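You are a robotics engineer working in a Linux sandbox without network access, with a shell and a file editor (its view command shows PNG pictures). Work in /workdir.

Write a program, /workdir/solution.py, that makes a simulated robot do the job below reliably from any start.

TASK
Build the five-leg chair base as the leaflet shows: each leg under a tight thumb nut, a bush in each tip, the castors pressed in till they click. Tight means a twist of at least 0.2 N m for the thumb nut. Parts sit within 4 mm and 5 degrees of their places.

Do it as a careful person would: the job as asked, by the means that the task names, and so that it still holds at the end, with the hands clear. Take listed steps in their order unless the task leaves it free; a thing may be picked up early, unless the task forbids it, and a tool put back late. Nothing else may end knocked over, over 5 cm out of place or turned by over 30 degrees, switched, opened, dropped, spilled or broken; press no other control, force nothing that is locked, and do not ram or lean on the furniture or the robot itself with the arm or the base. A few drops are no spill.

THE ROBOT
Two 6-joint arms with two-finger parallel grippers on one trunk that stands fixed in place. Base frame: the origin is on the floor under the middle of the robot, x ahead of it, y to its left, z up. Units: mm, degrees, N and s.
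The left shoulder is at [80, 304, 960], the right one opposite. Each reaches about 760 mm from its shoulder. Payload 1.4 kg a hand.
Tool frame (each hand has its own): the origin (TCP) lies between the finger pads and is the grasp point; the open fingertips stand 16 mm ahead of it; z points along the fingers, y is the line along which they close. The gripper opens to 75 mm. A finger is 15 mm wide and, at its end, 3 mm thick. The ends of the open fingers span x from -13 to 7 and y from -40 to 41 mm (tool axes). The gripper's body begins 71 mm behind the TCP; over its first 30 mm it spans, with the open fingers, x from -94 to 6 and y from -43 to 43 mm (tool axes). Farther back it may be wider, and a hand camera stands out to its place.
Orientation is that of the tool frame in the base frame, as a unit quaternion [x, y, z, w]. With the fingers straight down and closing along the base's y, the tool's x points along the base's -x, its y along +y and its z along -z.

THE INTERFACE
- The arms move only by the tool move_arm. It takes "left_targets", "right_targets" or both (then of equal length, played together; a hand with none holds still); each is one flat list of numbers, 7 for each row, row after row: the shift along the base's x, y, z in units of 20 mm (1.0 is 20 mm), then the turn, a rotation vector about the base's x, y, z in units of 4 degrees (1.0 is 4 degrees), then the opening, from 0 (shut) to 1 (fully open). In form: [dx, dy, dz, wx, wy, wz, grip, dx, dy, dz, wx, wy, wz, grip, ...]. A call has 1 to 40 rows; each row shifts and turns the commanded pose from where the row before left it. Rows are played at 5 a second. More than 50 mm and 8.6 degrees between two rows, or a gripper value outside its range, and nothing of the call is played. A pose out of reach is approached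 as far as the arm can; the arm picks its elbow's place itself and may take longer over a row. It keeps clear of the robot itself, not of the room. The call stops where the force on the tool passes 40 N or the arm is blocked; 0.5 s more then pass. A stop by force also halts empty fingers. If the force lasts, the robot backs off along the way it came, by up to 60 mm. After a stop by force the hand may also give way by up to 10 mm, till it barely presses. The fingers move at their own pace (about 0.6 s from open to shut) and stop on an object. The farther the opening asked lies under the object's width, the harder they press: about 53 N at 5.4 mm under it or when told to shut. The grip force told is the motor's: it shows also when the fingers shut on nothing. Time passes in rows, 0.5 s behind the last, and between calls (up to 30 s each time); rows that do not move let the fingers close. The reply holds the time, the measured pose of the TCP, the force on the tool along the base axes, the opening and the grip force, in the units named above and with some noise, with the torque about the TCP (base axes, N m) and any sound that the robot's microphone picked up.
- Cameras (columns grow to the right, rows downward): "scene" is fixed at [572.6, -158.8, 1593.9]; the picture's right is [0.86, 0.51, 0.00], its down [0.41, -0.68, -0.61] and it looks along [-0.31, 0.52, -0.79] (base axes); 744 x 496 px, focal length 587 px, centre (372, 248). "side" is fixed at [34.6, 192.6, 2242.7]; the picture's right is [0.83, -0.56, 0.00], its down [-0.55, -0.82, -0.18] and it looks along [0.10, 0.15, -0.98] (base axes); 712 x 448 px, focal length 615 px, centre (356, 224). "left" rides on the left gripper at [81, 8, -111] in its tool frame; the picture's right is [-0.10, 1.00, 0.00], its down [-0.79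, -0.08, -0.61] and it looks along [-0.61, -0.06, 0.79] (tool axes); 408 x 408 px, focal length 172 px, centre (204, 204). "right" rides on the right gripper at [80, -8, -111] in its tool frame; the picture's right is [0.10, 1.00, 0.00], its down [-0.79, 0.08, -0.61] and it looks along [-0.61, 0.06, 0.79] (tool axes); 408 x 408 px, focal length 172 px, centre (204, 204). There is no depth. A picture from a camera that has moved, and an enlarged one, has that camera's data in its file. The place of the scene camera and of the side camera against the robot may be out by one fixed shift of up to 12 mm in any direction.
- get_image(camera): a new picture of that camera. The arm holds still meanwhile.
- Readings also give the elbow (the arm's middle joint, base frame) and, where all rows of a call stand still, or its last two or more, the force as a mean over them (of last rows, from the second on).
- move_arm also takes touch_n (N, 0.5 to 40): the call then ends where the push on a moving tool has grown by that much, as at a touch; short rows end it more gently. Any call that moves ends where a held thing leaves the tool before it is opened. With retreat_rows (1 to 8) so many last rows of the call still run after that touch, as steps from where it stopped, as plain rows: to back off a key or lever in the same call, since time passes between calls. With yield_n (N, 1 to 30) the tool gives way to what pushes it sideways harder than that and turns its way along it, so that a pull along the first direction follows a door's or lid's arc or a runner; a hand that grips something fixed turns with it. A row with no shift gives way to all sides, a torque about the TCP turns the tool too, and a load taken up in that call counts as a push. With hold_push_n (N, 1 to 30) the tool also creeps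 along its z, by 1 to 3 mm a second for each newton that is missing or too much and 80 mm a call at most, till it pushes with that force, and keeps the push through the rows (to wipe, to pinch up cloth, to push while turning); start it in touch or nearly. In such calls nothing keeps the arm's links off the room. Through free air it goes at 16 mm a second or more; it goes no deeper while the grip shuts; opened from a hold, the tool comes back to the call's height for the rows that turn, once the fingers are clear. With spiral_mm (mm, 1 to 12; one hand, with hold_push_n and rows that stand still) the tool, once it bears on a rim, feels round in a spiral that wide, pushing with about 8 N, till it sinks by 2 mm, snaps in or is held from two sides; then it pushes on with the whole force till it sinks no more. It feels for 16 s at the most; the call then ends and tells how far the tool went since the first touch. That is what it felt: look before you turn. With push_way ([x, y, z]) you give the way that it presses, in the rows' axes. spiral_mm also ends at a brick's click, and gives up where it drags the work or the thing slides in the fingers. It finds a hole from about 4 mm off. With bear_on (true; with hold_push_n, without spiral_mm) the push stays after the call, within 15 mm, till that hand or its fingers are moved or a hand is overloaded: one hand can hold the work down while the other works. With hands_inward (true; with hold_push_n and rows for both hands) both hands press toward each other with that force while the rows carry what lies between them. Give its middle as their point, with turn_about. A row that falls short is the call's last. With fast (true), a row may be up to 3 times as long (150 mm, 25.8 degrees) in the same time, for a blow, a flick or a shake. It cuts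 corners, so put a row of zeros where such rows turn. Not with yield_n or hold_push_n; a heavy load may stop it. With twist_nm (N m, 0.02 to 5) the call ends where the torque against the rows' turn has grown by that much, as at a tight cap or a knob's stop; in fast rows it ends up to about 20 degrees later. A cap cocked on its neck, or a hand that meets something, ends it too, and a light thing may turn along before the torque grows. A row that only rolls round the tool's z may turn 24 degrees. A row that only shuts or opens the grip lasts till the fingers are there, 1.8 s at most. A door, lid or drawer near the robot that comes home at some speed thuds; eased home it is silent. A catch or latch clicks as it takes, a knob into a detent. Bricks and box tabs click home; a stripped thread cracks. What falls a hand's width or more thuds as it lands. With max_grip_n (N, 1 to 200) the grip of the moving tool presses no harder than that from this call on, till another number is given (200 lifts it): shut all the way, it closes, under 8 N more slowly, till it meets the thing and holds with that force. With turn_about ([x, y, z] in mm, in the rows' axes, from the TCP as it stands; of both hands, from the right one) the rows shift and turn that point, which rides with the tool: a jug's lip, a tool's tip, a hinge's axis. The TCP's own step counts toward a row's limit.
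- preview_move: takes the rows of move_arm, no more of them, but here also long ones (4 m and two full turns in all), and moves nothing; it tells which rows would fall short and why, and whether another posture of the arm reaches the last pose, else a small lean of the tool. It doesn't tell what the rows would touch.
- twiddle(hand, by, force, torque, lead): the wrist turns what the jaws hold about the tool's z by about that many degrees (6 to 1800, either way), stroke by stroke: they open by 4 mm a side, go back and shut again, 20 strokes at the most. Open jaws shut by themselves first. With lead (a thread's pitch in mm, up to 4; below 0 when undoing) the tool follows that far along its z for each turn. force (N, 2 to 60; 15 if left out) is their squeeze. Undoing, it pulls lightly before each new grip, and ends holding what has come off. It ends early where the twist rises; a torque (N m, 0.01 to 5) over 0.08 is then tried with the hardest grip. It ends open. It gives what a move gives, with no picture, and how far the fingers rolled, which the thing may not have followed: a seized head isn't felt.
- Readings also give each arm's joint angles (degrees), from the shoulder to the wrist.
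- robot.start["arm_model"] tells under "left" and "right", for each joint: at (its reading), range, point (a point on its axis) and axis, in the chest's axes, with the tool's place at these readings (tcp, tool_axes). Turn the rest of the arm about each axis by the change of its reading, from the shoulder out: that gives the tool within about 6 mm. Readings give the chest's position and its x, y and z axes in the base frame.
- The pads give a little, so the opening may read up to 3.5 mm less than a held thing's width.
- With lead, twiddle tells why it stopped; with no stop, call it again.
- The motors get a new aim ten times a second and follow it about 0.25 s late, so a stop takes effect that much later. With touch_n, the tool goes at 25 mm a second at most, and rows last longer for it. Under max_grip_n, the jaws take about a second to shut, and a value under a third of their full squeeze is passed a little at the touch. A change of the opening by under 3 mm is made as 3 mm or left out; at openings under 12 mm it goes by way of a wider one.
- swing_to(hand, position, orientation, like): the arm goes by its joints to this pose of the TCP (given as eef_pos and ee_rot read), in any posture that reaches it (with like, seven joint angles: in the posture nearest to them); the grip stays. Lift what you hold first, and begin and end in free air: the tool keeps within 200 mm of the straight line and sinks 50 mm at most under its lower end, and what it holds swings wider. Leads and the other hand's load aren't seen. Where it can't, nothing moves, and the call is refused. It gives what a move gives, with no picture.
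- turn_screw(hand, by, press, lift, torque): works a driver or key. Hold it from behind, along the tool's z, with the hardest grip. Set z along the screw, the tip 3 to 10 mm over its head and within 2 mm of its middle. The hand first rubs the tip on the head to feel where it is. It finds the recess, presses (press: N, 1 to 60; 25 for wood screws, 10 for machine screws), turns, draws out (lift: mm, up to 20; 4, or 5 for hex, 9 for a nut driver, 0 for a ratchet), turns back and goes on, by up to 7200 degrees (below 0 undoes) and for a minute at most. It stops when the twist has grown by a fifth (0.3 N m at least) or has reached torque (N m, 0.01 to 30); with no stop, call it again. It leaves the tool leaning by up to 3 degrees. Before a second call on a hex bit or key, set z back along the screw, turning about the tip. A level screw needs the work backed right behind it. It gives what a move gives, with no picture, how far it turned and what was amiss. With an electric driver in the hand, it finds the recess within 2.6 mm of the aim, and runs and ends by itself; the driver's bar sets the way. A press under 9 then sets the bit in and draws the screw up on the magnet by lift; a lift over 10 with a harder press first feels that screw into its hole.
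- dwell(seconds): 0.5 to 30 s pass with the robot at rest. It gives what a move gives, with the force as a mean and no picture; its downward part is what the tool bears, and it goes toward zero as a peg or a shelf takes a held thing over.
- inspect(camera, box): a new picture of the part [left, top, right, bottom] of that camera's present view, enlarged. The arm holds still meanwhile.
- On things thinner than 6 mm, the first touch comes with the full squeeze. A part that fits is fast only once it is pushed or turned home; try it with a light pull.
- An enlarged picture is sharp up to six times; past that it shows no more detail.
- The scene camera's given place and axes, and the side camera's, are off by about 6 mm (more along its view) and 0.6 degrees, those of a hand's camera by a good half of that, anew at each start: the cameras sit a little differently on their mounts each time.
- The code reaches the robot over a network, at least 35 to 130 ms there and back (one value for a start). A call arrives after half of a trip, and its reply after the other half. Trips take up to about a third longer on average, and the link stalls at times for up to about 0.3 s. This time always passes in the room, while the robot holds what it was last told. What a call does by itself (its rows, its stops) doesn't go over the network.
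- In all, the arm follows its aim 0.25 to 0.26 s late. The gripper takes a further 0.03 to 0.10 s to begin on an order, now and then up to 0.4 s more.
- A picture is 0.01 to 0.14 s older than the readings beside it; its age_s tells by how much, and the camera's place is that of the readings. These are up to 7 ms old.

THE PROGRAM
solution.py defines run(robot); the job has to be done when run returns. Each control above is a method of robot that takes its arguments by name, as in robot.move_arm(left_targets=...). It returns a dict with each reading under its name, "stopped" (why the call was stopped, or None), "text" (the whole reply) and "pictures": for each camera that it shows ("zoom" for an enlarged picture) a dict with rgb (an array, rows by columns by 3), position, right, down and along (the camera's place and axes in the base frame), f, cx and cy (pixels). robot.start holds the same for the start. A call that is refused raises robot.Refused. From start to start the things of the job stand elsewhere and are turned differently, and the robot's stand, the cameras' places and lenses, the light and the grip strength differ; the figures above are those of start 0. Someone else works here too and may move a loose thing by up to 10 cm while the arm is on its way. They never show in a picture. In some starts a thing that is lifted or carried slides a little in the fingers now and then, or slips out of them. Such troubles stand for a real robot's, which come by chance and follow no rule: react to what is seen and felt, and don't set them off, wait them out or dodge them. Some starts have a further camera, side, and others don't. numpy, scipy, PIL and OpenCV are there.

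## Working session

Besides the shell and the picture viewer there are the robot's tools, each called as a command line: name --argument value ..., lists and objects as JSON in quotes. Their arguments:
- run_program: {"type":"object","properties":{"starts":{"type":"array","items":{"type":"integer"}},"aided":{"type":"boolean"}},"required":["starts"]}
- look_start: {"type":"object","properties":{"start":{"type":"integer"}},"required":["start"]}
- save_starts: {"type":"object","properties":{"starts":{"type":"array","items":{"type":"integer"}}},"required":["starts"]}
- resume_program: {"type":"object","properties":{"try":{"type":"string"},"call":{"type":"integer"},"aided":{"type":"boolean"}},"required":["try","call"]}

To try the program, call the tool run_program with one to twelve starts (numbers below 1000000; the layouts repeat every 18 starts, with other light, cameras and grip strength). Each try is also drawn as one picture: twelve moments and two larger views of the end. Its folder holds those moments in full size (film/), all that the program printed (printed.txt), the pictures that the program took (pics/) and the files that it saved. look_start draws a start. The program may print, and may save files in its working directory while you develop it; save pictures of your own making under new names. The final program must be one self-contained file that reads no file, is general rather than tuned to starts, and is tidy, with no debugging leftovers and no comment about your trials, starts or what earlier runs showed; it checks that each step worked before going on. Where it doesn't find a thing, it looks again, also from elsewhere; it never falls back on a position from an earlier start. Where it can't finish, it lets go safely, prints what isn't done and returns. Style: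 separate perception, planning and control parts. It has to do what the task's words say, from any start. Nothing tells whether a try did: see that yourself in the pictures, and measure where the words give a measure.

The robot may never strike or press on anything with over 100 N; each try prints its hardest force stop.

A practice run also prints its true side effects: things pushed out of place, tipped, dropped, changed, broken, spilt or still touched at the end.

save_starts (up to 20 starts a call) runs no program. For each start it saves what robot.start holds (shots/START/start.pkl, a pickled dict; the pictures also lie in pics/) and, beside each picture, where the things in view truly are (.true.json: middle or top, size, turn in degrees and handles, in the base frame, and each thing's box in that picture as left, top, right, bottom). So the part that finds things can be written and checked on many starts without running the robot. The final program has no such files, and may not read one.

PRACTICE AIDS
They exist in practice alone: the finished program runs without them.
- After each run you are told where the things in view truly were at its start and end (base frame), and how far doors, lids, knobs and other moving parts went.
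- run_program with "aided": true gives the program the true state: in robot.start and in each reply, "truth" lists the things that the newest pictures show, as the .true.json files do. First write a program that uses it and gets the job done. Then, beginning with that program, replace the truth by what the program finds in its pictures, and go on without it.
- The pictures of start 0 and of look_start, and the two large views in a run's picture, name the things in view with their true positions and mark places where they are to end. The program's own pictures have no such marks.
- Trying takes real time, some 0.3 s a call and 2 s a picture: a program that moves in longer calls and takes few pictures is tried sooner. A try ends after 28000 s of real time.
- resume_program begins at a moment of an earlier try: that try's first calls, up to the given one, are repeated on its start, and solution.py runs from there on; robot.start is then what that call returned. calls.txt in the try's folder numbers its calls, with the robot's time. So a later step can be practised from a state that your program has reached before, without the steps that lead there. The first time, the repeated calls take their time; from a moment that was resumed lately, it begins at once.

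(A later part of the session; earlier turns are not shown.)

run_program --starts '[91,93,94,95,97,99,101,102,105]' --aided true

```text
start 91: the program ran to its end; ended at 2030 s after 1004 calls; force stops 0; side effects: star castor on the floor; picture: runs/052_start91/film.png
truly, at the start (base frame, mm): base hub middle [490.0, 200.0, 779.0], turned -90.0 degrees; base leg middle [345.0, 544.0, 760.0], turned -90.0 degrees; castor bush middle [294.0, -105.0, 760.0], turned -20.0 degrees; base leg middle [405.0, 527.0, 760.0], turned 91.0 degrees; castor bush middle [468.0, -72.0, 760.0], turned -31.0 degrees; base leg middle [473.0, 544.0, 760.0], turned -90.0 degrees; castor bush middle [357.0, -100.0, 760.0], turned -84.0 degrees; base leg middle [537.0, 544.0, 760.0], turned -90.0 degrees; castor bush middle [710.0, -40.0, 750.0], turned -120.0 degrees; base leg middle [601.0, 544.0, 760.0], turned -90.0 degrees; castor bush middle [633.0, -75.0, 760.0], turned -15.0 degrees; thumb nut middle [325.0, -50.0, 757.0], turned -90.0 degrees; braked castor middle [337.0, -162.0, 783.0], turned -85.0 degrees; thumb nut middle [413.0, -45.0, 757.0], turned -100.0 degrees; braked castor middle [416.0, -180.0, 788.0], turned 0.0 degrees; thumb nut middle [488.0, -131.0, 757.0], turned -124.0 degrees
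truly, at the end (base frame, mm): base hub middle [417.0, 241.0, 779.0], turned -92.0 degrees; base leg middle [311.0, 245.0, 786.0], turned 177.0 degrees; castor bush middle [574.0, 72.0, 759.0], turned 6.0 degrees; base leg middle [537.0, 217.0, 782.0], turned -28.0 degrees; castor bush middle [577.0, 123.0, 792.0], turned -20.0 degrees; base leg middle [523.0, 166.0, 786.0], turned -39.0 degrees; castor bush middle [242.0, 248.0, 792.0], turned 162.0 degrees; base leg middle [534.0, 549.0, 760.0], turned -91.0 degrees; castor bush middle [710.0, -40.0, 750.0], turned -120.0 degrees; base leg middle [598.0, 547.0, 760.0], turned -91.0 degrees; castor bush middle [615.0, -72.0, 760.0], turned -16.0 degrees; thumb nut middle [373.0, 191.0, 757.0], turned -98.0 degrees; braked castor middle [513.0, -87.0, 775.0], turned -110.0 degrees; thumb nut middle [475.0, 204.0, 805.0], turned -75.0 degrees; braked castor middle [-464.0, -1208.0, 24.0], turned -172.0 degrees; thumb nut middle [468.0, -125.0, 757.0], turned -126.0 degrees
trouble: test drop of a leg
trouble: test drop of a leg
trouble: test drop of a leg
trouble: test drop of a nut
trouble: test drop of a nut
trouble: the nut is not where it was
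trouble: test drop of a bush
trouble: test drop of a bush
trouble: test drop of a castor
trouble: the castor does not come up
trouble: the castor slipped out of the fingers
trouble: test drop of a castor
not done: 3 of the 5 places lack their leg
not done: 3 of the 5 places lack their nut
not done: 3 of the 5 places lack their bush
not done: 3 of the 5 places lack their castor
not done: a castor is in, but turned by 54 degrees

start 93: the program ran to its end; ended at 2429 s after 1191 calls; force stops 0; side effects: star leg on the floor; star castor on the floor; picture: runs/052_start93/film.png
truly, at the start (base frame, mm): base hub middle [490.0, 200.0, 779.0], turned -90.0 degrees; base leg middle [345.0, 544.0, 760.0], turned -90.0 degrees; castor bush middle [325.0, -110.0, 760.0], turned -90.0 degrees; base leg middle [409.0, 544.0, 760.0], turned -90.0 degrees; castor bush middle [401.0, -110.0, 760.0], turned -90.0 degrees; base leg middle [473.0, 544.0, 760.0], turned -90.0 degrees; castor bush middle [465.0, -94.0, 760.0], turned 167.0 degrees; base leg middle [537.0, 544.0, 760.0], turned -90.0 degrees; castor bush middle [672.0, -89.0, 760.0], turned 146.0 degrees; base leg middle [601.0, 544.0, 760.0], turned -90.0 degrees; castor bush middle [756.0, -71.0, 751.0], turned -50.0 degrees; thumb nut middle [345.0, -52.0, 757.0], turned 162.0 degrees; braked castor middle [364.0, -258.0, 765.0], turned 160.0 degrees; thumb nut middle [403.0, -30.0, 757.0], turned 166.0 degrees; braked castor middle [416.0, -180.0, 788.0], turned 0.0 degrees; thumb nut middle [477.0, -50.0, 757.0], turned -90.0 degrees
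truly, at the end (base frame, mm): base hub middle [397.0, 341.0, 779.0], turned -62.0 degrees; castor bush middle [595.0, 323.0, 792.0], turned 158.0 degrees; base leg middle [372.0, 486.0, 760.0], turned 108.0 degrees; castor bush middle [244.0, 255.0, 792.0], turned -139.0 degrees; base leg middle [304.0, 289.0, 786.0], turned -150.0 degrees; castor bush middle [568.0, 107.0, 759.0], turned 81.0 degrees; base leg middle [526.0, 332.0, 786.0], turned -7.0 degrees; castor bush middle [664.0, -91.0, 760.0], turned 145.0 degrees; base leg middle [603.0, 549.0, 760.0], turned -91.0 degrees; castor bush middle [756.0, -71.0, 751.0], turned -50.0 degrees; thumb nut middle [466.0, 340.0, 805.0], turned -141.0 degrees; braked castor middle [358.0, -256.0, 764.0], turned 173.0 degrees; thumb nut middle [567.0, 256.0, 757.0], turned -160.0 degrees; braked castor middle [608.0, 322.0, 818.0], turned -7.0 degrees; thumb nut middle [357.0, 320.0, 805.0], turned 72.0 degrees; braked castor middle [236.0, 266.0, 818.0], turned 125.0 degrees
trouble: test drop of a leg
trouble: test drop of a leg
trouble: test drop of a leg
trouble: test drop of a nut
trouble: test drop of a nut
trouble: test drop of a bush
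trouble: the bush is not where it was
trouble: the bush is not where it was
trouble: test drop of a bush
trouble: test drop of a castor
trouble: test drop of a castor
trouble: the castor has slid in the fingers
trouble: the castor does not sit at its place
trouble: the hub is not where it was
trouble: the left arm was sent out of its reach
not done: a castor is in and has been pressed, but it was not heard to click
not done: 3 of the 5 places lack their leg
not done: 3 of the 5 places lack their nut
not done: 3 of the 5 places lack their bush
not done: 3 of the 5 places lack their castor
not done: a castor is in, but turned by 84 degrees

start 94: the program ran to its end; ended at 2727 s after 1363 calls; force stops 5, the hardest at 40 N; side effects: none; picture: runs/052_start94/film.png
truly, at the start (base frame, mm): base hub middle [490.0, 200.0, 779.0], turned -90.0 degrees; base leg middle [345.0, 544.0, 760.0], turned -90.0 degrees; castor bush middle [325.0, -110.0, 760.0], turned -90.0 degrees; base leg middle [409.0, 544.0, 760.0], turned -90.0 degrees; castor bush middle [374.0, -96.0, 760.0], turned 12.0 degrees; base leg middle [473.0, 544.0, 760.0], turned -90.0 degrees; castor bush middle [483.0, -130.0, 760.0], turned -59.0 degrees; base leg middle [537.0, 544.0, 760.0], turned -90.0 degrees; castor bush middle [548.0, -25.0, 760.0], turned 98.0 degrees; base leg middle [601.0, 544.0, 760.0], turned -90.0 degrees; castor bush middle [636.0, -29.0, 760.0], turned 71.0 degrees; thumb nut middle [325.0, -50.0, 757.0], turned -90.0 degrees; braked castor middle [340.0, -180.0, 788.0], turned 0.0 degrees; thumb nut middle [379.0, -38.0, 757.0], turned 83.0 degrees; braked castor middle [447.0, -213.0, 777.0], turned 40.0 degrees; thumb nut middle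 [477.0, -50.0, 757.0], turned -90.0 degrees
truly, at the end (base frame, mm): base hub middle [447.0, 263.0, 779.0], turned -91.0 degrees; base leg middle [555.0, 190.0, 786.0], turned -38.0 degrees; castor bush middle [352.0, 31.0, 759.0], turned -86.0 degrees; base leg middle [247.0, 506.0, 752.0], turned -121.0 degrees; castor bush middle [272.0, 267.0, 792.0], turned 71.0 degrees; base leg middle [341.0, 265.0, 786.0], turned 179.0 degrees; castor bush middle [465.0, -124.0, 760.0], turned -61.0 degrees; base leg middle [535.0, 549.0, 760.0], turned -91.0 degrees; castor bush middle [610.0, 147.0, 792.0], turned 106.0 degrees; base leg middle [598.0, 548.0, 760.0], turned -91.0 degrees; castor bush middle [620.0, -26.0, 760.0], turned 70.0 degrees; thumb nut middle [506.0, 227.0, 805.0], turned 2.0 degrees; braked castor middle [345.0, 161.0, 773.0], turned -50.0 degrees; thumb nut middle [422.0, 62.0, 763.0], turned 69.0 degrees; braked castor middle [423.0, -210.0, 773.0], turned 41.0 degrees; thumb nut middle [484.0, 188.0, 757.0], turned 61.0 degrees
trouble: test drop of a leg
trouble: test drop of a leg
trouble: test drop of a leg
trouble: test drop of a nut
trouble: the nut slipped out of the fingers
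trouble: test drop of a nut
trouble: test drop of a bush
trouble: test drop of a bush
trouble: the bush is not where it was
trouble: the bush is not where it was
trouble: test drop of a castor
trouble: the hand met something on its way down
trouble: the castor does not come up
trouble: test drop of a castor
trouble: the castor slipped out of the fingers
trouble: the hub does not show
trouble: the hand met something on its way down
trouble: the castor slipped out of the fingers
capped
not done: 3 of the 5 places lack their leg
not done: 3 of the 5 places lack their nut
not done: 3 of the 5 places lack their bush
not done: 4 of the 5 places lack their castor
not done: a castor is in, but turned by 75 degrees

start 95: the program ran to its end; ended at 2073 s after 1023 calls; force stops 0; side effects: star bush on the floor; star castor on the floor; picture: runs/052_start95/film.png
truly, at the start (base frame, mm): base hub middle [490.0, 200.0, 779.0], turned -90.0 degrees; base leg middle [345.0, 544.0, 760.0], turned -90.0 degrees; castor bush middle [336.0, -27.0, 760.0], turned -3.0 degrees; base leg middle [409.0, 544.0, 760.0], turned -90.0 degrees; castor bush middle [360.0, -147.0, 760.0], turned 40.0 degrees; base leg middle [473.0, 544.0, 760.0], turned -90.0 degrees; castor bush middle [747.0, -195.0, 751.0], turned 67.0 degrees; base leg middle [537.0, 544.0, 760.0], turned -90.0 degrees; castor bush middle [536.0, -137.0, 760.0], turned 71.0 degrees; base leg middle [618.0, 499.0, 760.0], turned -94.0 degrees; castor bush middle [583.0, -44.0, 760.0], turned -148.0 degrees; thumb nut middle [293.0, -61.0, 757.0], turned -94.0 degrees; braked castor middle [433.0, -319.0, 762.0], turned -131.0 degrees; thumb nut middle [401.0, -50.0, 757.0], turned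 -90.0 degrees; braked castor middle [416.0, -180.0, 788.0], turned 0.0 degrees; thumb nut middle [477.0, -50.0, 757.0], turned -90.0 degrees
truly, at the end (base frame, mm): base hub middle [434.0, 256.0, 779.0], turned -90.0 degrees; base leg middle [543.0, 185.0, 786.0], turned -37.0 degrees; castor bush middle [357.0, 94.0, 760.0], turned 73.0 degrees; base leg middle [352.0, 355.0, 772.0], turned -158.0 degrees; base leg middle [327.0, 256.0, 786.0], turned 180.0 degrees; castor bush middle [747.0, -195.0, 751.0], turned 67.0 degrees; base leg middle [537.0, 545.0, 760.0], turned -90.0 degrees; castor bush middle [258.0, 257.0, 792.0], turned 34.0 degrees; base leg middle [618.0, 500.0, 760.0], turned -94.0 degrees; castor bush middle [598.0, 144.0, 792.0], turned -144.0 degrees; thumb nut middle [326.0, 171.0, 757.0], turned 115.0 degrees; braked castor middle [433.0, -319.0, 762.0], turned -131.0 degrees; thumb nut middle [389.0, 257.0, 805.0], turned -72.0 degrees; braked castor middle [611.0, 139.0, 818.0], turned -21.0 degrees; thumb nut middle [493.0, 222.0, 805.0], turned 146.0 degrees; thumb nut middle [749.0, -92.0, 748.0], turned 179.0 degrees
trouble: test drop of a leg
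trouble: test drop of a leg
trouble: test drop of a leg
trouble: test drop of a nut
trouble: test drop of a nut
trouble: test drop of a bush
trouble: test drop of a bush
trouble: test drop of a castor
trouble: test drop of a castor
not done: 3 of the 5 places lack their leg
not done: 3 of the 5 places lack their nut
not done: 3 of the 5 places lack their bush
not done: 3 of the 5 places lack their castor
not done: a castor is in, but turned by 15 degrees
not done: a castor is in, but turned by 59 degrees

start 97: the program ran to its end; ended at 2836 s after 1356 calls; force stops 2, the hardest at 40 N; side effects: none; picture: runs/052_start97/film.png
truly, at the start (base frame, mm): base hub middle [490.0, 250.0, 779.0], turned -90.0 degrees; base leg middle [345.0, 594.0, 760.0], turned -90.0 degrees; castor bush middle [340.0, -55.0, 760.0], turned -65.0 degrees; base leg middle [409.0, 594.0, 760.0], turned -90.0 degrees; castor bush middle [401.0, -60.0, 760.0], turned -90.0 degrees; base leg middle [473.0, 594.0, 760.0], turned -90.0 degrees; castor bush middle [451.0, -75.0, 760.0], turned 129.0 degrees; base leg middle [537.0, 594.0, 760.0], turned -90.0 degrees; castor bush middle [568.0, -22.0, 760.0], turned -6.0 degrees; base leg middle [601.0, 594.0, 760.0], turned -90.0 degrees; castor bush middle [745.0, -28.0, 751.0], turned 8.0 degrees; thumb nut middle [325.0, 0.0, 757.0], turned -90.0 degrees; braked castor middle [326.0, -199.0, 772.0], turned 139.0 degrees; thumb nut middle [408.0, -15.0, 757.0], turned 179.0 degrees; braked castor middle [416.0, -130.0, 788.0], turned 0.0 degrees; thumb nut middle [490.0, -16.0, 757.0], turned -132.0 degrees
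truly, at the end (base frame, mm): base hub middle [456.0, 266.0, 779.0], turned -90.0 degrees; base leg middle [343.0, 320.0, 761.0], turned 169.0 degrees; castor bush middle [367.0, 116.0, 760.0], turned -8.0 degrees; base leg middle [350.0, 266.0, 786.0], turned 180.0 degrees; base leg middle [388.0, 585.0, 762.0], turned 15.0 degrees; castor bush middle [451.0, -75.0, 760.0], turned 129.0 degrees; base leg middle [564.0, 196.0, 786.0], turned -36.0 degrees; castor bush middle [620.0, 155.0, 792.0], turned 28.0 degrees; base leg middle [601.0, 595.0, 760.0], turned -90.0 degrees; castor bush middle [745.0, -28.0, 751.0], turned 8.0 degrees; thumb nut middle [516.0, 232.0, 805.0], turned 62.0 degrees; braked castor middle [317.0, 23.0, 767.0], turned -45.0 degrees; thumb nut middle [411.0, 266.0, 805.0], turned -133.0 degrees; braked castor middle [336.0, -184.0, 771.0], turned -73.0 degrees; thumb nut middle [490.0, -16.0, 757.0], turned -132.0 degrees; braked castor middle [785.0, 13.0, 762.0], turned 60.0 degrees
trouble: test drop of a leg
trouble: test drop of a leg
trouble: test drop of a leg
trouble: test drop of a nut
trouble: test drop of a nut
trouble: test drop of a bush
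trouble: test drop of a bush
trouble: test drop of a castor
trouble: the bush does not show under the castor
trouble: the hand met something on its way down
trouble: the hand met something on its way down
trouble: the castor does not sit at its place
trouble: the castor does not come up
trouble: test drop of a castor
trouble: the castor is not where it was
trouble: the hand met something on its way down
capped
not done: 3 of the 5 places lack their leg
not done: 3 of the 5 places lack their nut
not done: 3 of the 5 places lack their bush
not done: 4 of the 5 places lack their castor
not done: a castor is in, but turned by 41 degrees

start 99: the program ran to its end; ended at 2119 s after 998 calls; force stops 0; side effects: none; picture: runs/052_start99/film.png
truly, at the start (base frame, mm): base hub middle [490.0, 200.0, 779.0], turned -90.0 degrees; base leg middle [345.0, 544.0, 760.0], turned -90.0 degrees; castor bush middle [325.0, -110.0, 760.0], turned -90.0 degrees; base leg middle [409.0, 544.0, 760.0], turned -90.0 degrees; castor bush middle [401.0, -110.0, 760.0], turned -90.0 degrees; base leg middle [474.0, 535.0, 760.0], turned 106.0 degrees; castor bush middle [456.0, -133.0, 760.0], turned -141.0 degrees; base leg middle [537.0, 544.0, 760.0], turned -90.0 degrees; castor bush middle [671.0, -27.0, 760.0], turned 23.0 degrees; base leg middle [601.0, 544.0, 760.0], turned -90.0 degrees; castor bush middle [561.0, -98.0, 760.0], turned 70.0 degrees; thumb nut middle [325.0, -50.0, 757.0], turned -90.0 degrees; braked castor middle [552.0, -279.0, 758.0], turned -13.0 degrees; thumb nut middle [401.0, -50.0, 757.0], turned -90.0 degrees; braked castor middle [416.0, -180.0, 788.0], turned 0.0 degrees; thumb nut middle [477.0, -50.0, 757.0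], turned -90.0 degrees
truly, at the end (base frame, mm): base hub middle [444.0, 251.0, 779.0], turned -89.0 degrees; base leg middle [338.0, 250.0, 786.0], turned -180.0 degrees; castor bush middle [269.0, 250.0, 792.0], turned -4.0 degrees; base leg middle [568.0, 237.0, 781.0], turned -24.0 degrees; castor bush middle [611.0, 142.0, 792.0], turned -53.0 degrees; base leg middle [558.0, 303.0, 785.0], turned 0.0 degrees; castor bush middle [451.0, -131.0, 760.0], turned -142.0 degrees; base leg middle [554.0, 182.0, 786.0], turned -35.0 degrees; castor bush middle [667.0, -26.0, 760.0], turned 23.0 degrees; base leg middle [600.0, 545.0, 760.0], turned -90.0 degrees; castor bush middle [556.0, -97.0, 760.0], turned 69.0 degrees; thumb nut middle [399.0, 250.0, 805.0], turned -129.0 degrees; braked castor middle [264.0, 237.0, 818.0], turned -109.0 degrees; thumb nut middle [504.0, 217.0, 805.0], turned -77.0 degrees; braked castor middle [321.0, -33.0, 771.0], turned -150.0 degrees; thumb nut middle [473.0, -48.0, 757.0], turned -90.0 degrees
trouble: test drop of a leg
trouble: test drop of a leg
trouble: test drop of a leg
trouble: test drop of a nut
trouble: test drop of a nut
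trouble: test drop of a bush
trouble: test drop of a bush
trouble: test drop of a castor
trouble: test drop of a castor
not done: 3 of the 5 places lack their leg
not done: 3 of the 5 places lack their nut
not done: 3 of the 5 places lack their bush
not done: 3 of the 5 places lack their castor
not done: a castor is in, but turned by 70 degrees

start 101: the program ran to its end; ended at 2334 s after 1094 calls; force stops 0; side effects: none; picture: runs/052_start101/film.png
truly, at the start (base frame, mm): base hub middle [490.0, 200.0, 779.0], turned -90.0 degrees; base leg middle [345.0, 544.0, 760.0], turned -90.0 degrees; castor bush middle [348.0, -97.0, 760.0], turned 116.0 degrees; base leg middle [409.0, 544.0, 760.0], turned -90.0 degrees; castor bush middle [403.0, -135.0, 760.0], turned -108.0 degrees; base leg middle [473.0, 544.0, 760.0], turned -90.0 degrees; castor bush middle [447.0, -70.0, 760.0], turned 148.0 degrees; base leg middle [537.0, 544.0, 760.0], turned -90.0 degrees; castor bush middle [726.0, -153.0, 751.0], turned -33.0 degrees; base leg middle [601.0, 544.0, 760.0], turned -90.0 degrees; castor bush middle [598.0, -117.0, 760.0], turned -166.0 degrees; thumb nut middle [331.0, -26.0, 757.0], turned 165.0 degrees; braked castor middle [605.0, -286.0, 768.0], turned 170.0 degrees; thumb nut middle [401.0, -50.0, 757.0], turned -90.0 degrees; braked castor middle [416.0, -180.0, 788.0], turned 0.0 degrees; thumb nut middle [496.0, -56.0, 757.0], turned -114.0 degrees
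truly, at the end (base frame, mm): base hub middle [436.0, 260.0, 779.0], turned -90.0 degrees; base leg middle [330.0, 260.0, 786.0], turned 180.0 degrees; base leg middle [302.0, 190.0, 761.0], turned -179.0 degrees; castor bush middle [600.0, 150.0, 792.0], turned -70.0 degrees; base leg middle [549.0, 312.0, 785.0], turned 0.0 degrees; castor bush middle [260.0, 260.0, 792.0], turned 63.0 degrees; base leg middle [545.0, 191.0, 786.0], turned -36.0 degrees; castor bush middle [726.0, -153.0, 751.0], turned -33.0 degrees; base leg middle [600.0, 545.0, 760.0], turned -90.0 degrees; castor bush middle [592.0, -116.0, 760.0], turned -167.0 degrees; thumb nut middle [376.0, 199.0, 782.0], turned -62.0 degrees; braked castor middle [605.0, -286.0, 768.0], turned 170.0 degrees; thumb nut middle [495.0, 226.0, 805.0], turned -78.0 degrees; braked castor middle [308.0, 218.0, 783.0], turned -72.0 degrees; thumb nut middle [390.0, 260.0, 805.0], turned -97.0 degrees; braked castor middle [252.0, 250.0, 818.0], turned -131.0 degrees
trouble: test drop of a leg
trouble: test drop of a leg
trouble: test drop of a leg
trouble: test drop of a nut
trouble: test drop of a nut
trouble: the nut is not where it was
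trouble: test drop of a bush
trouble: test drop of a bush
trouble: test drop of a castor
trouble: the castor does not come up
trouble: test drop of a castor
not done: 3 of the 5 places lack their leg
not done: 3 of the 5 places lack their nut
not done: 3 of the 5 places lack their bush
not done: 3 of the 5 places lack their castor
not done: a castor is in, but turned by 16 degrees
not done: a castor is in, but turned by 49 degrees

start 102: the program ran to its end; ended at 2384 s after 1057 calls; force stops 0; side effects: none; picture: runs/052_start102/film.png
truly, at the start (base frame, mm): base hub middle [480.0, 208.0, 779.0], turned -89.0 degrees; base leg middle [330.0, 550.0, 760.0], turned -89.0 degrees; castor bush middle [290.0, -96.0, 760.0], turned 39.0 degrees; base leg middle [397.0, 530.0, 760.0], turned -75.0 degrees; castor bush middle [378.0, -88.0, 760.0], turned -50.0 degrees; base leg middle [458.0, 552.0, 760.0], turned -89.0 degrees; castor bush middle [471.0, -102.0, 760.0], turned -89.0 degrees; base leg middle [522.0, 553.0, 760.0], turned -89.0 degrees; castor bush middle [663.0, -49.0, 760.0], turned -91.0 degrees; base leg middle [586.0, 554.0, 760.0], turned -89.0 degrees; castor bush middle [671.0, -83.0, 760.0], turned -38.0 degrees; thumb nut middle [299.0, -27.0, 757.0], turned -170.0 degrees; braked castor middle [331.0, -285.0, 762.0], turned -113.0 degrees; thumb nut middle [425.0, -121.0, 757.0], turned -66.0 degrees; braked castor middle [411.0, -173.0, 788.0], turned 1.0 degrees; thumb nut middle [391.0, -29.0, 757.0], turned -174.0 degrees
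truly, at the end (base frame, mm): base hub middle [441.0, 244.0, 779.0], turned -88.0 degrees; base leg middle [382.0, 335.0, 773.0], turned -162.0 degrees; castor bush middle [266.0, 239.0, 792.0], turned 74.0 degrees; base leg middle [553.0, 178.0, 786.0], turned -35.0 degrees; castor bush middle [171.0, 76.0, 56.0], turned -126.0 degrees; base leg middle [335.0, 241.0, 786.0], turned -178.0 degrees; castor bush middle [609.0, 138.0, 792.0], turned -106.0 degrees; base leg middle [521.0, 553.0, 760.0], turned -89.0 degrees; castor bush middle [663.0, -49.0, 760.0], turned -91.0 degrees; base leg middle [585.0, 554.0, 760.0], turned -89.0 degrees; castor bush middle [671.0, -83.0, 760.0], turned -38.0 degrees; thumb nut middle [502.0, 212.0, 805.0], turned -125.0 degrees; braked castor middle [555.0, -277.0, 764.0], turned 115.0 degrees; thumb nut middle [396.0, 243.0, 805.0], turned -58.0 degrees; braked castor middle [622.0, 134.0, 818.0], turned -19.0 degrees; thumb nut middle [382.0, 188.0, 757.0], turned -45.0 degrees
trouble: test drop of a leg
trouble: the leg is not where it was
trouble: test drop of a leg
trouble: test drop of a leg
trouble: test drop of a nut
trouble: test drop of a nut
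trouble: test drop of a bush
trouble: test drop of a bush
trouble: test drop of a castor
trouble: test drop of a castor
not done: 3 of the 5 places lack their leg
not done: 3 of the 5 places lack their nut
not done: 3 of the 5 places lack their bush
not done: 3 of the 5 places lack their castor
not done: a castor is in, but turned by 67 degrees
not done: a castor is in, but turned by 15 degrees

start 105: the program ran to its end; ended at 2487 s after 1221 calls; force stops 0; side effects: star bush on the floor; picture: runs/052_start105/film.png
truly, at the start (base frame, mm): base hub middle [490.0, 200.0, 779.0], turned -90.0 degrees; base leg middle [343.0, 550.0, 760.0], turned -85.0 degrees; castor bush middle [325.0, -110.0, 760.0], turned -90.0 degrees; base leg middle [409.0, 544.0, 760.0], turned -90.0 degrees; castor bush middle [371.0, -80.0, 760.0], turned 41.0 degrees; base leg middle [473.0, 544.0, 760.0], turned -90.0 degrees; castor bush middle [443.0, -126.0, 760.0], turned 145.0 degrees; base leg middle [537.0, 544.0, 760.0], turned -90.0 degrees; castor bush middle [588.0, -135.0, 760.0], turned -61.0 degrees; base leg middle [601.0, 544.0, 760.0], turned -90.0 degrees; castor bush middle [511.0, -117.0, 760.0], turned 95.0 degrees; thumb nut middle [325.0, -50.0, 757.0], turned -90.0 degrees; braked castor middle [404.0, -403.0, 762.0], turned 28.0 degrees; thumb nut middle [429.0, -51.0, 757.0], turned -73.0 degrees; braked castor middle [416.0, -180.0, 788.0], turned 0.0 degrees; thumb nut middle [477.0, -50.0, 757.0], turned -90.0 degrees
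truly, at the end (base frame, mm): base hub middle [422.0, 261.0, 779.0], turned -88.0 degrees; base leg middle [539.0, 314.0, 784.0], turned -1.0 degrees; base leg middle [322.0, 344.0, 766.0], turned -164.0 degrees; castor bush middle [247.0, 256.0, 792.0], turned -35.0 degrees; base leg middle [316.0, 258.0, 786.0], turned -178.0 degrees; castor bush middle [591.0, 156.0, 792.0], turned -178.0 degrees; base leg middle [534.0, 195.0, 786.0], turned -34.0 degrees; castor bush middle [588.0, -135.0, 760.0], turned -61.0 degrees; base leg middle [601.0, 545.0, 760.0], turned -90.0 degrees; castor bush middle [643.0, 155.0, 760.0], turned 109.0 degrees; thumb nut middle [377.0, 260.0, 805.0], turned -18.0 degrees; braked castor middle [404.0, -403.0, 762.0], turned 28.0 degrees; thumb nut middle [483.0, 229.0, 805.0], turned 150.0 degrees; braked castor middle [602.0, 148.0, 818.0], turned -40.0 degrees; thumb nut middle [477.0, -50.0, 757.0], turned -90.0 degrees; braked castor middle [608.0, 72.0, 773.0], turned 73.0 degrees
trouble: the leg slipped out of the fingers
trouble: test drop of a leg
trouble: test drop of a leg
trouble: test drop of a leg
trouble: test drop of a nut
trouble: test drop of a nut
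trouble: test drop of a bush
trouble: test drop of a bush
trouble: test drop of a castor
trouble: the hand met something on its way down
trouble: the castor does not come up
trouble: test drop of a castor
trouble: the hand met something on its way down
not done: 3 of the 5 places lack their leg
not done: 3 of the 5 places lack their nut
not done: 3 of the 5 places lack their bush
not done: 3 of the 5 places lack their castor
not done: a castor is in, but turned by 6 degrees
not done: a castor is in, but turned by 44 degrees
```

```bash
cd /workdir && for s in 91 93 94; do echo == $s; grep -E 'MOVE|PRINT|DROP|find|press|occupant' runs/052_start$s/out.txt | cut -c1-210 | tail -62; done
```

```text
== 91
MOVE Pick nut [516 -21 763] t0 91/0.91 c12 r t10 J5+9 J6-94 el50 op44
MOVE Pick nut [309  17 763] t1 91/0.94 c0 l t1 J5-2 J6+73 el97 op44
  occupant #582 nut 1 0.94 home [-0.0 -0.0 0.4 -0.2 0.0 -0.0] 
MOVE Pick bush [350 -92 771] t0 87/0.81 c0 l t0 J5-2 J6+94 el56 op42
DROP bush [291.2 186.5 877.2]
PRINT #592 trouble: test drop of a bush
  occupant #602 bush 1 0.27 home [-0.2 0.3 0.7 -0.3 -0.3 -0.0] 
  occupant #605 bush 1 0.27 home [-0.5 -0.0 -0.0 0.2 -0.3 0.0] 
  find [291.1 186.4] False cpu6 ['bush [326 120 771] t0 91/0.80']
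MOVE Pick bush [326 120 771] t0 91/0.80 c0 l t0 J5-2 J6+88 el116 op42
  occupant #636 bush 1 0.84 home [-0.4 0.0 1.0 0.0 -0.2 -0.0] 
MOVE Pick bush [287 -97 771] t0 93/0.86 c6 l t30 J5-2 J6+1 el104 op42
DROP bush [583.7 130.4 865.0]
PRINT #646 trouble: test drop of a bush
  occupant #656 bush 3 0.35 home [0.2 -0.2 -0.9 -0.1 0.7 -0.0] 
  occupant #659 bush 3 0.29 home [0.2 -0.0 -1.0 0.8 0.4 -0.0] 
  find [577.9 132.6] False cpu3 ['bush [582  85 765] t77 83/0.79']
MOVE Pick bush [461 -64 771] t0 84/0.76 c6 l t30 J5+5 J6+13 el71 op42
  occupant #691 bush 3 0.85 home [-0.2 -0.2 0.6 0.1 -0.0 -0.0] 
MOVE Pick castor [ 330 -160  802] t8 147/0.85 c14 l t22 J5-12 J6-24 el54 op67
DROP castor [575.7 65.6 903.4]
PRINT #701 trouble: test drop of a castor
  occupant #711 castor 3 0.18 NOT [-0.0 0.1 4.0 -0.5 0.1 165.6] 
  occupant #714 castor 3 0.16 NOT [-0.0 -0.3 8.9 0.5 -0.5 112.8] 
  occupant #717 bush 3 0.83 home [0.0 -0.4 0.5 0.2 0.0 0.0] 
  find [570.2 68.3] False cpu3 ['castor [540 -91 786] t71 142/0.84']
MOVE Pick castor [ 489 -173  808] t3 135/0.82 c26 r t27 J5+5 J6+17 el108 op67
MOVE Pick castor [ 565 -173  808] t2 134/0.84 c26 r t28 J5+5 J6+14 el84 op67
MOVE Pick castor [304 -45 780] t35 186/0.94 c14 l t5 J5-6 J6+63 el73 op67
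  occupant #801 castor 3 0.95 home [-0.4 -0.2 2.3 -0.3 -0.4 0.2] 
MOVE Pick castor [596 120 839] t0 157/0.95 c22 l t40 J5-15 J6-14 el72 op67
  press [-1.4 2.4 1.0] 1/835.9 -1/836.6 2/834.8 -0/836.5 2/832.4 0/835.4 0/835.6
  occupant #819 castor 3 0.95 home [-0.2 -0.0 1.3 -0.4 -0.1 0.8] 
MOVE Pick castor [ 413 -173  808] t3 142/0.83 c30 l t25 J5-1 J6+50 el41 op67
PRINT #829 trouble: the castor does not come up
BOARD MOVED [474.7 212.2 752.3]
  find [372.6 -158.4] False cpu2 []
MOVE Pick castor [ 398 -166  808] t3 151/0.91 c36 l t20 J5+7 J6-106 el56 op67
PRINT #854 trouble: the castor slipped out of the fingers
BOARD MOVED [471.8 213.6 752.3]
  find [395.2 -149.4] False cpu3 ['castor [ 392 -172  806] t4 146/0.85']
MOVE Pick castor [ 392 -172  806] t4 146/0.85 c29 l t29 J5-0 J6+27 el49 op67
DROP castor [266.2 228.3 919.0]
PRINT #882 trouble: test drop of a castor
  occupant #892 castor 1 0.21 NOT [-0.1 0.4 8.7 -0.5 -0.7 179.8] 
  occupant #895 castor 1 0.23 NOT [-0.0 -0.2 11.6 0.9 -0.1 12.4] 
  occupant #898 bush 1 0.85 home [-0.2 -0.2 0.2 0.3 -0.2 0.0] 
  find [266.9 229.3] False cpu11 []
  find [266.9 229.3] True cpu62 ['nut [233  38 757] t90 34/0.58']
MOVE Pick castor [ 468 -173  808] t5 146/0.87 c37 r t25 J5+16 J6+42 el105 op67
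MOVE Pick castor [292 -43 780] t47 185/0.93 c24 l t27 J5-28 J6+101 el102 op67
  occupant #971 castor 1 0.91 NOT [0.3 -0.1 2.7 -0.2 0.2 54.6] 
MOVE Pick castor [225 243 840] t0 156/0.91 c54 l t10 J5-10 J6+55 el138 op67
  press [-0.1 2.3 0.3] 9/843.9 15/842.2 19/838.7 0/843.4
  occupant #987 castor 1 0.87 home [-0.3 -0.1 2.6 0.2 -0.5 53.8] 
  occupant #990 castor 1 0.84 home [-0.4 0.4 2.1 -0.1 0.1 53.7] 
  occupant #993 castor 3 0.83 home [-0.3 -0.7 1.9 -0.0 0.0 0.7] 
PRINT #994 not done: 3 of the 5 places lack their leg
PRINT #994 not done: 3 of the 5 places lack their nut
PRINT #994 not done: 3 of the 5 places lack their bush
PRINT #994 not done: 3 of the 5 places lack their castor
PRINT #994 not done: a castor is in, but turned by 54 degrees
== 93
BOARD MOVED [489.5 197.8 748.4]
  occupant #763 castor 3 0.26 NOT [-0.2 0.9 16.3 -0.5 -1.8 179.5] 
  occupant #766 castor 3 0.19 NOT [-0.3 -0.2 0.9 -0.3 -0.7 79.4] 
  occupant #769 bush 3 0.80 home [0.0 0.0 0.4 0.3 0.1 -0.0] 
  find [288.2 225.5] False cpu16 ['castor [325 130 776] t47 173/0.89']
MOVE Pick castor [325 130 776] t47 173/0.89 c13 l t17 J5+11 J6-46 el106 op67
  occupant #824 castor 0 0.95 home [-0.3 -0.0 2.1 -0.3 -0.5 0.2] 
MOVE Pick castor [625 127 835] t1 163/0.95 c22 l t31 J5-12 J6-18 el51 op67
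  press [-0.1 1.8 0.7] 9/842.0 2/845.3 -0/847.2 2/843.8 0/846.0 0/846.0
  occupant #842 castor 0 0.91 home [0.1 -0.1 1.2 -0.2 -0.1 -0.0] 
MOVE Pick castor [ 568 -183  803] t1 145/0.85 c34 r t29 J5+6 J6+13 el84 op67
MOVE Pick castor [317  93 776] t47 164/0.92 c22 l t27 J5+5 J6-14 el76 op67
DROP castor [300.2 206.7 899.1]
PRINT #875 trouble: test drop of a castor
  occupant #885 castor 3 0.23 NOT [-0.3 1.1 15.8 -1.2 -2.1 179.6] 
  occupant #888 castor 3 0.19 NOT [0.8 0.3 0.1 0.8 -0.4 -66.0] 
  occupant #891 bush 3 0.80 home [-0.1 0.1 0.3 0.2 -0.0 0.0] 
  find [302.0 209.0] False cpu16 []
  find [302.0 209.0] True cpu55 []
MOVE Pick castor [ 492 -183  805] t2 149/0.90 c35 l t39 J5+18 J6+42 el47 op67
PRINT #949 trouble: the castor has slid in the fingers
  occupant #971 castor 3 0.28 NOT [0.0 0.3 22.2 0.3 0.3 6.3] 
  occupant #974 castor 3 0.17 NOT [0.1 -0.3 1.2 -0.5 -0.3 74.7] 
  occupant #977 bush 3 0.75 home [-0.6 0.3 0.4 0.2 -0.3 0.0] 
  find [257.0 252.1] False cpu13 []
  find [257.0 252.1] True cpu60 []
MOVE Pick castor [366 524 776] t47 205/0.91 c23 l t27 J5-14 J6+27 el58 op67
  occupant #1026 castor 3 0.97 NOT [-0.5 -0.5 2.4 0.4 0.3 -85.9] 
MOVE Pick castor [270 262 836] t0 171/0.97 c57 l t16 J5+7 J6+100 el132 op67
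  occupant #1037 castor 3 0.95 NOT [-0.5 1.2 2.1 -0.4 -0.3 -85.0] 
MOVE Pick castor [271 267 835] t0 152/0.95 c55 l t15 J5+7 J6+99 el132 op67
  occupant #1048 castor 3 0.95 NOT [-0.2 1.1 2.4 -0.4 -0.3 -84.8] 
MOVE Pick castor [272 264 835] t0 151/0.95 c55 l t0 J5-2 J6+91 el142 op67
  press [-15.0 -13.6 0.9] 9/849.9 -0/850.4
  occupant #1062 castor 3 0.35 NOT [-1.2 -0.8 4.9 0.9 2.0 -78.6] 
PRINT #1062 trouble: the castor does not sit at its place
  occupant #1072 castor 3 0.33 NOT [-0.2 -0.2 7.9 -0.3 0.3 -72.4] 
  occupant #1075 castor 3 0.87 NOT [-0.7 0.3 1.6 -0.6 -0.3 -84.7] 
  find [247.9 250.9] False cpu8 ['leg [325 302 766] t174 91/0.87']
  find [247.9 250.9] True cpu41 ['castor [434 299 797] t168 29/0.52']
MOVE Pick castor [258 254 835] t1 159/0.87 c63 l t1 J5-2 J6-59 el141 op67
  press [-24.1 25.1 -3.3] 6/838.1 0/839.0
PRINT #1111 trouble: the hub is not where it was
BOARD MOVED [492.3 194.4 748.4]
  occupant #1121 castor 3 0.88 NOT [0.3 0.5 1.2 -0.2 -1.4 -84.6] 
  occupant #1124 castor 3 0.87 NOT [0.0 1.2 1.2 -0.2 -2.1 -84.5] 
  find [228.3 276.6] False cpu10 []
  find [228.3 276.6] True cpu15 ['leg [376 482 759] t0 109/0.92']
MOVE Pick castor [231 275 834] t2 141/0.87 c66 l t14 J5-4 J6-44 el134 op67
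PRINT #1151 trouble: the left arm was sent out of its reach
  occupant #1161 castor 3 0.87 NOT [1.8 0.2 3.4 -0.4 1.2 -83.8] 
  occupant #1164 castor 3 0.94 NOT [1.3 0.3 2.4 0.1 0.3 -83.7] 
  find [228.9 271.1] False cpu0 []
MOVE Pick castor [240 266 836] t0 169/0.94 c65 l t10 J5+4 J6-31 el133 op67
PRINT #1174 not done: a castor is in and has been pressed, but it was not heard to click
  occupant #1177 castor 0 0.85 home [-0.0 -0.3 1.8 -0.1 0.2 0.1] 
  occupant #1180 castor 3 0.86 home [0.0 -0.0 2.8 -0.2 -0.5 -83.6] 
PRINT #1181 not done: 3 of the 5 places lack their leg
PRINT #1181 not done: 3 of the 5 places lack their nut
PRINT #1181 not done: 3 of the 5 places lack their bush
PRINT #1181 not done: 3 of the 5 places lack their castor
PRINT #1181 not done: a castor is in, but turned by 84 degrees
== 94
DROP castor [360.3 168.3 928.3]
PRINT #798 trouble: test drop of a castor
  occupant #808 castor 3 0.23 NOT [-0.1 0.0 8.7 0.3 -0.3 6.1] 
  occupant #811 castor 3 0.19 NOT [0.5 0.1 22.4 -0.6 0.3 -88.9] 
  occupant #814 bush 3 0.86 home [-0.5 0.2 -0.2 0.2 -0.3 0.0] 
  find [359.5 166.6] False cpu3 ['castor [371 148 774] t90 139/0.84']
MOVE Pick castor [ 569 -194  805] t0 131/0.80 c28 r t30 J5+9 J6+18 el80 op67
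MOVE Pick castor [308 -51 777] t36 167/0.91 c15 l t6 J5-4 J6+47 el76 op67
PRINT #876 trouble: the hand met something on its way down
  occupant #897 castor 0 0.18 NOT [-0.0 -0.1 10.4 0.2 0.1 -35.7] 
  occupant #900 castor 0 0.11 NOT [0.5 0.1 4.4 -1.6 0.1 107.4] 
  occupant #903 bush 0 0.87 home [-0.3 0.0 0.1 -0.0 -0.4 0.0] 
  find [620.5 131.7] False cpu1 []
MOVE Pick castor [365 584 775] t46 194/0.96 c30 l t6 J5+3 J6-15 el63 op67
  occupant #944 castor 3 0.95 NOT [-0.1 0.4 2.4 -0.3 0.2 75.2] 
MOVE Pick castor [276 228 837] t0 165/0.95 c54 l t0 J5+0 J6+79 el140 op67
  press [-0.4 0.8 0.9] 11/844.3 16/843.6 22/842.6 26/838.2 1/844.5
  occupant #962 castor 3 0.96 home [-0.4 0.2 1.3 0.2 -0.2 74.9] 
MOVE Pick castor [ 493 -192  805] t2 127/0.81 c36 l t35 J5+5 J6+39 el43 op67
PRINT #973 trouble: the castor does not come up
BOARD MOVED [478.3 192.8 749.7]
  find [448.8 -179.4] False cpu5 []
MOVE Pick castor [ 473 -188  805] t2 133/0.83 c26 r t28 J5+13 J6+27 el107 op67
MOVE Pick castor [292 -41 777] t36 180/0.88 c12 l t6 J5-4 J6+48 el83 op67
DROP castor [622.7 135.9 903.1]
PRINT #1019 trouble: test drop of a castor
  occupant #1029 castor 0 0.19 NOT [-0.3 0.1 11.1 -0.4 -0.3 -29.5] 
  occupant #1032 castor 0 0.13 NOT [0.1 -0.0 -0.7 -0.1 0.1 108.0] 
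  occupant #1035 bush 0 0.86 home [0.4 -0.6 0.6 0.2 0.2 -0.0] 
  find [619.5 135.3] False cpu5 ['castor [702 148 767] t141 150/0.74']
MOVE Pick castor [ 692 -205  777] t36 130/0.79 c31 r t46 J5+15 J6+18 el45 op67
MOVE Pick castor [ 674 -204  777] t36 159/0.91 c30 r t38 J5-0 J6+18 el49 op67
PRINT #1061 trouble: the castor slipped out of the fingers
  find [624.8 -102.2] False cpu7 ['castor [ 670 -209  777] t36 126/0.78']
MOVE Pick castor [ 670 -209  777] t36 126/0.78 c29 r t36 J5+7 J6+12 el45 op67
MOVE Pick castor [456 -21 776] t48 171/0.98 c13 l t18 J5+18 J6-87 el58 op67
PRINT #1131 trouble: the hub does not show
  occupant #1154 castor 0 0.22 NOT [-0.0 -0.0 11.7 0.9 -1.1 -28.6] 
  occupant #1157 castor 0 0.14 NOT [0.2 -0.2 2.8 -1.5 -0.9 106.5] 
  occupant #1160 bush 0 0.88 home [-0.4 0.0 0.2 -0.0 -0.4 -0.0] 
  find [619.0 124.1] False cpu4 []
MOVE Pick castor [376 556 780] t47 206/0.93 c19 l t17 J5+8 J6-22 el50 op67
PRINT #1207 trouble: the hand met something on its way down
  occupant #1229 castor 0 0.22 NOT [-0.2 0.1 13.5 0.2 -0.9 -30.2] 
  occupant #1232 castor 0 0.12 NOT [-0.1 -0.0 1.8 -0.1 -0.2 107.5] 
  occupant #1235 bush 0 0.84 home [-0.5 0.2 -0.1 -0.1 -0.4 -0.0] 
  find [611.0 126.4] False cpu4 []
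MOVE Pick castor [300  14 778] t47 206/0.93 c19 l t17 J5+3 J6-9 el71 op67
PRINT #1255 trouble: the castor slipped out of the fingers
  occupant #1266 castor 0 0.21 NOT [-0.0 0.1 12.9 0.5 -1.1 -30.1] 
  occupant #1269 castor 0 0.12 NOT [-0.2 -0.0 5.9 -0.4 -0.3 113.2] 
  occupant #1272 bush 0 0.86 home [-0.4 0.2 -0.2 -0.1 -0.4 0.0] 
  find [426.2 19.9] False cpu4 ['castor [369 -12 775] t68 174/0.87']
MOVE Pick castor [369 -12 775] t68 174/0.87 c31 l t8 J5+2 J6-11 el55 op67
MOVE Pick castor [374 509 777] t47 192/0.95 c19 l t17 J5+3 J6-7 el63 op67
  occupant #1352 castor 0 0.94 home [-0.6 0.3 2.3 -0.3 -0.5 0.3] 
PRINT #1352 capped
PRINT #1353 not done: 3 of the 5 places lack their leg
PRINT #1353 not done: 3 of the 5 places lack their nut
PRINT #1353 not done: 3 of the 5 places lack their bush
PRINT #1353 not done: 4 of the 5 places lack their castor
PRINT #1353 not done: a castor is in, but turned by 75 degrees
```

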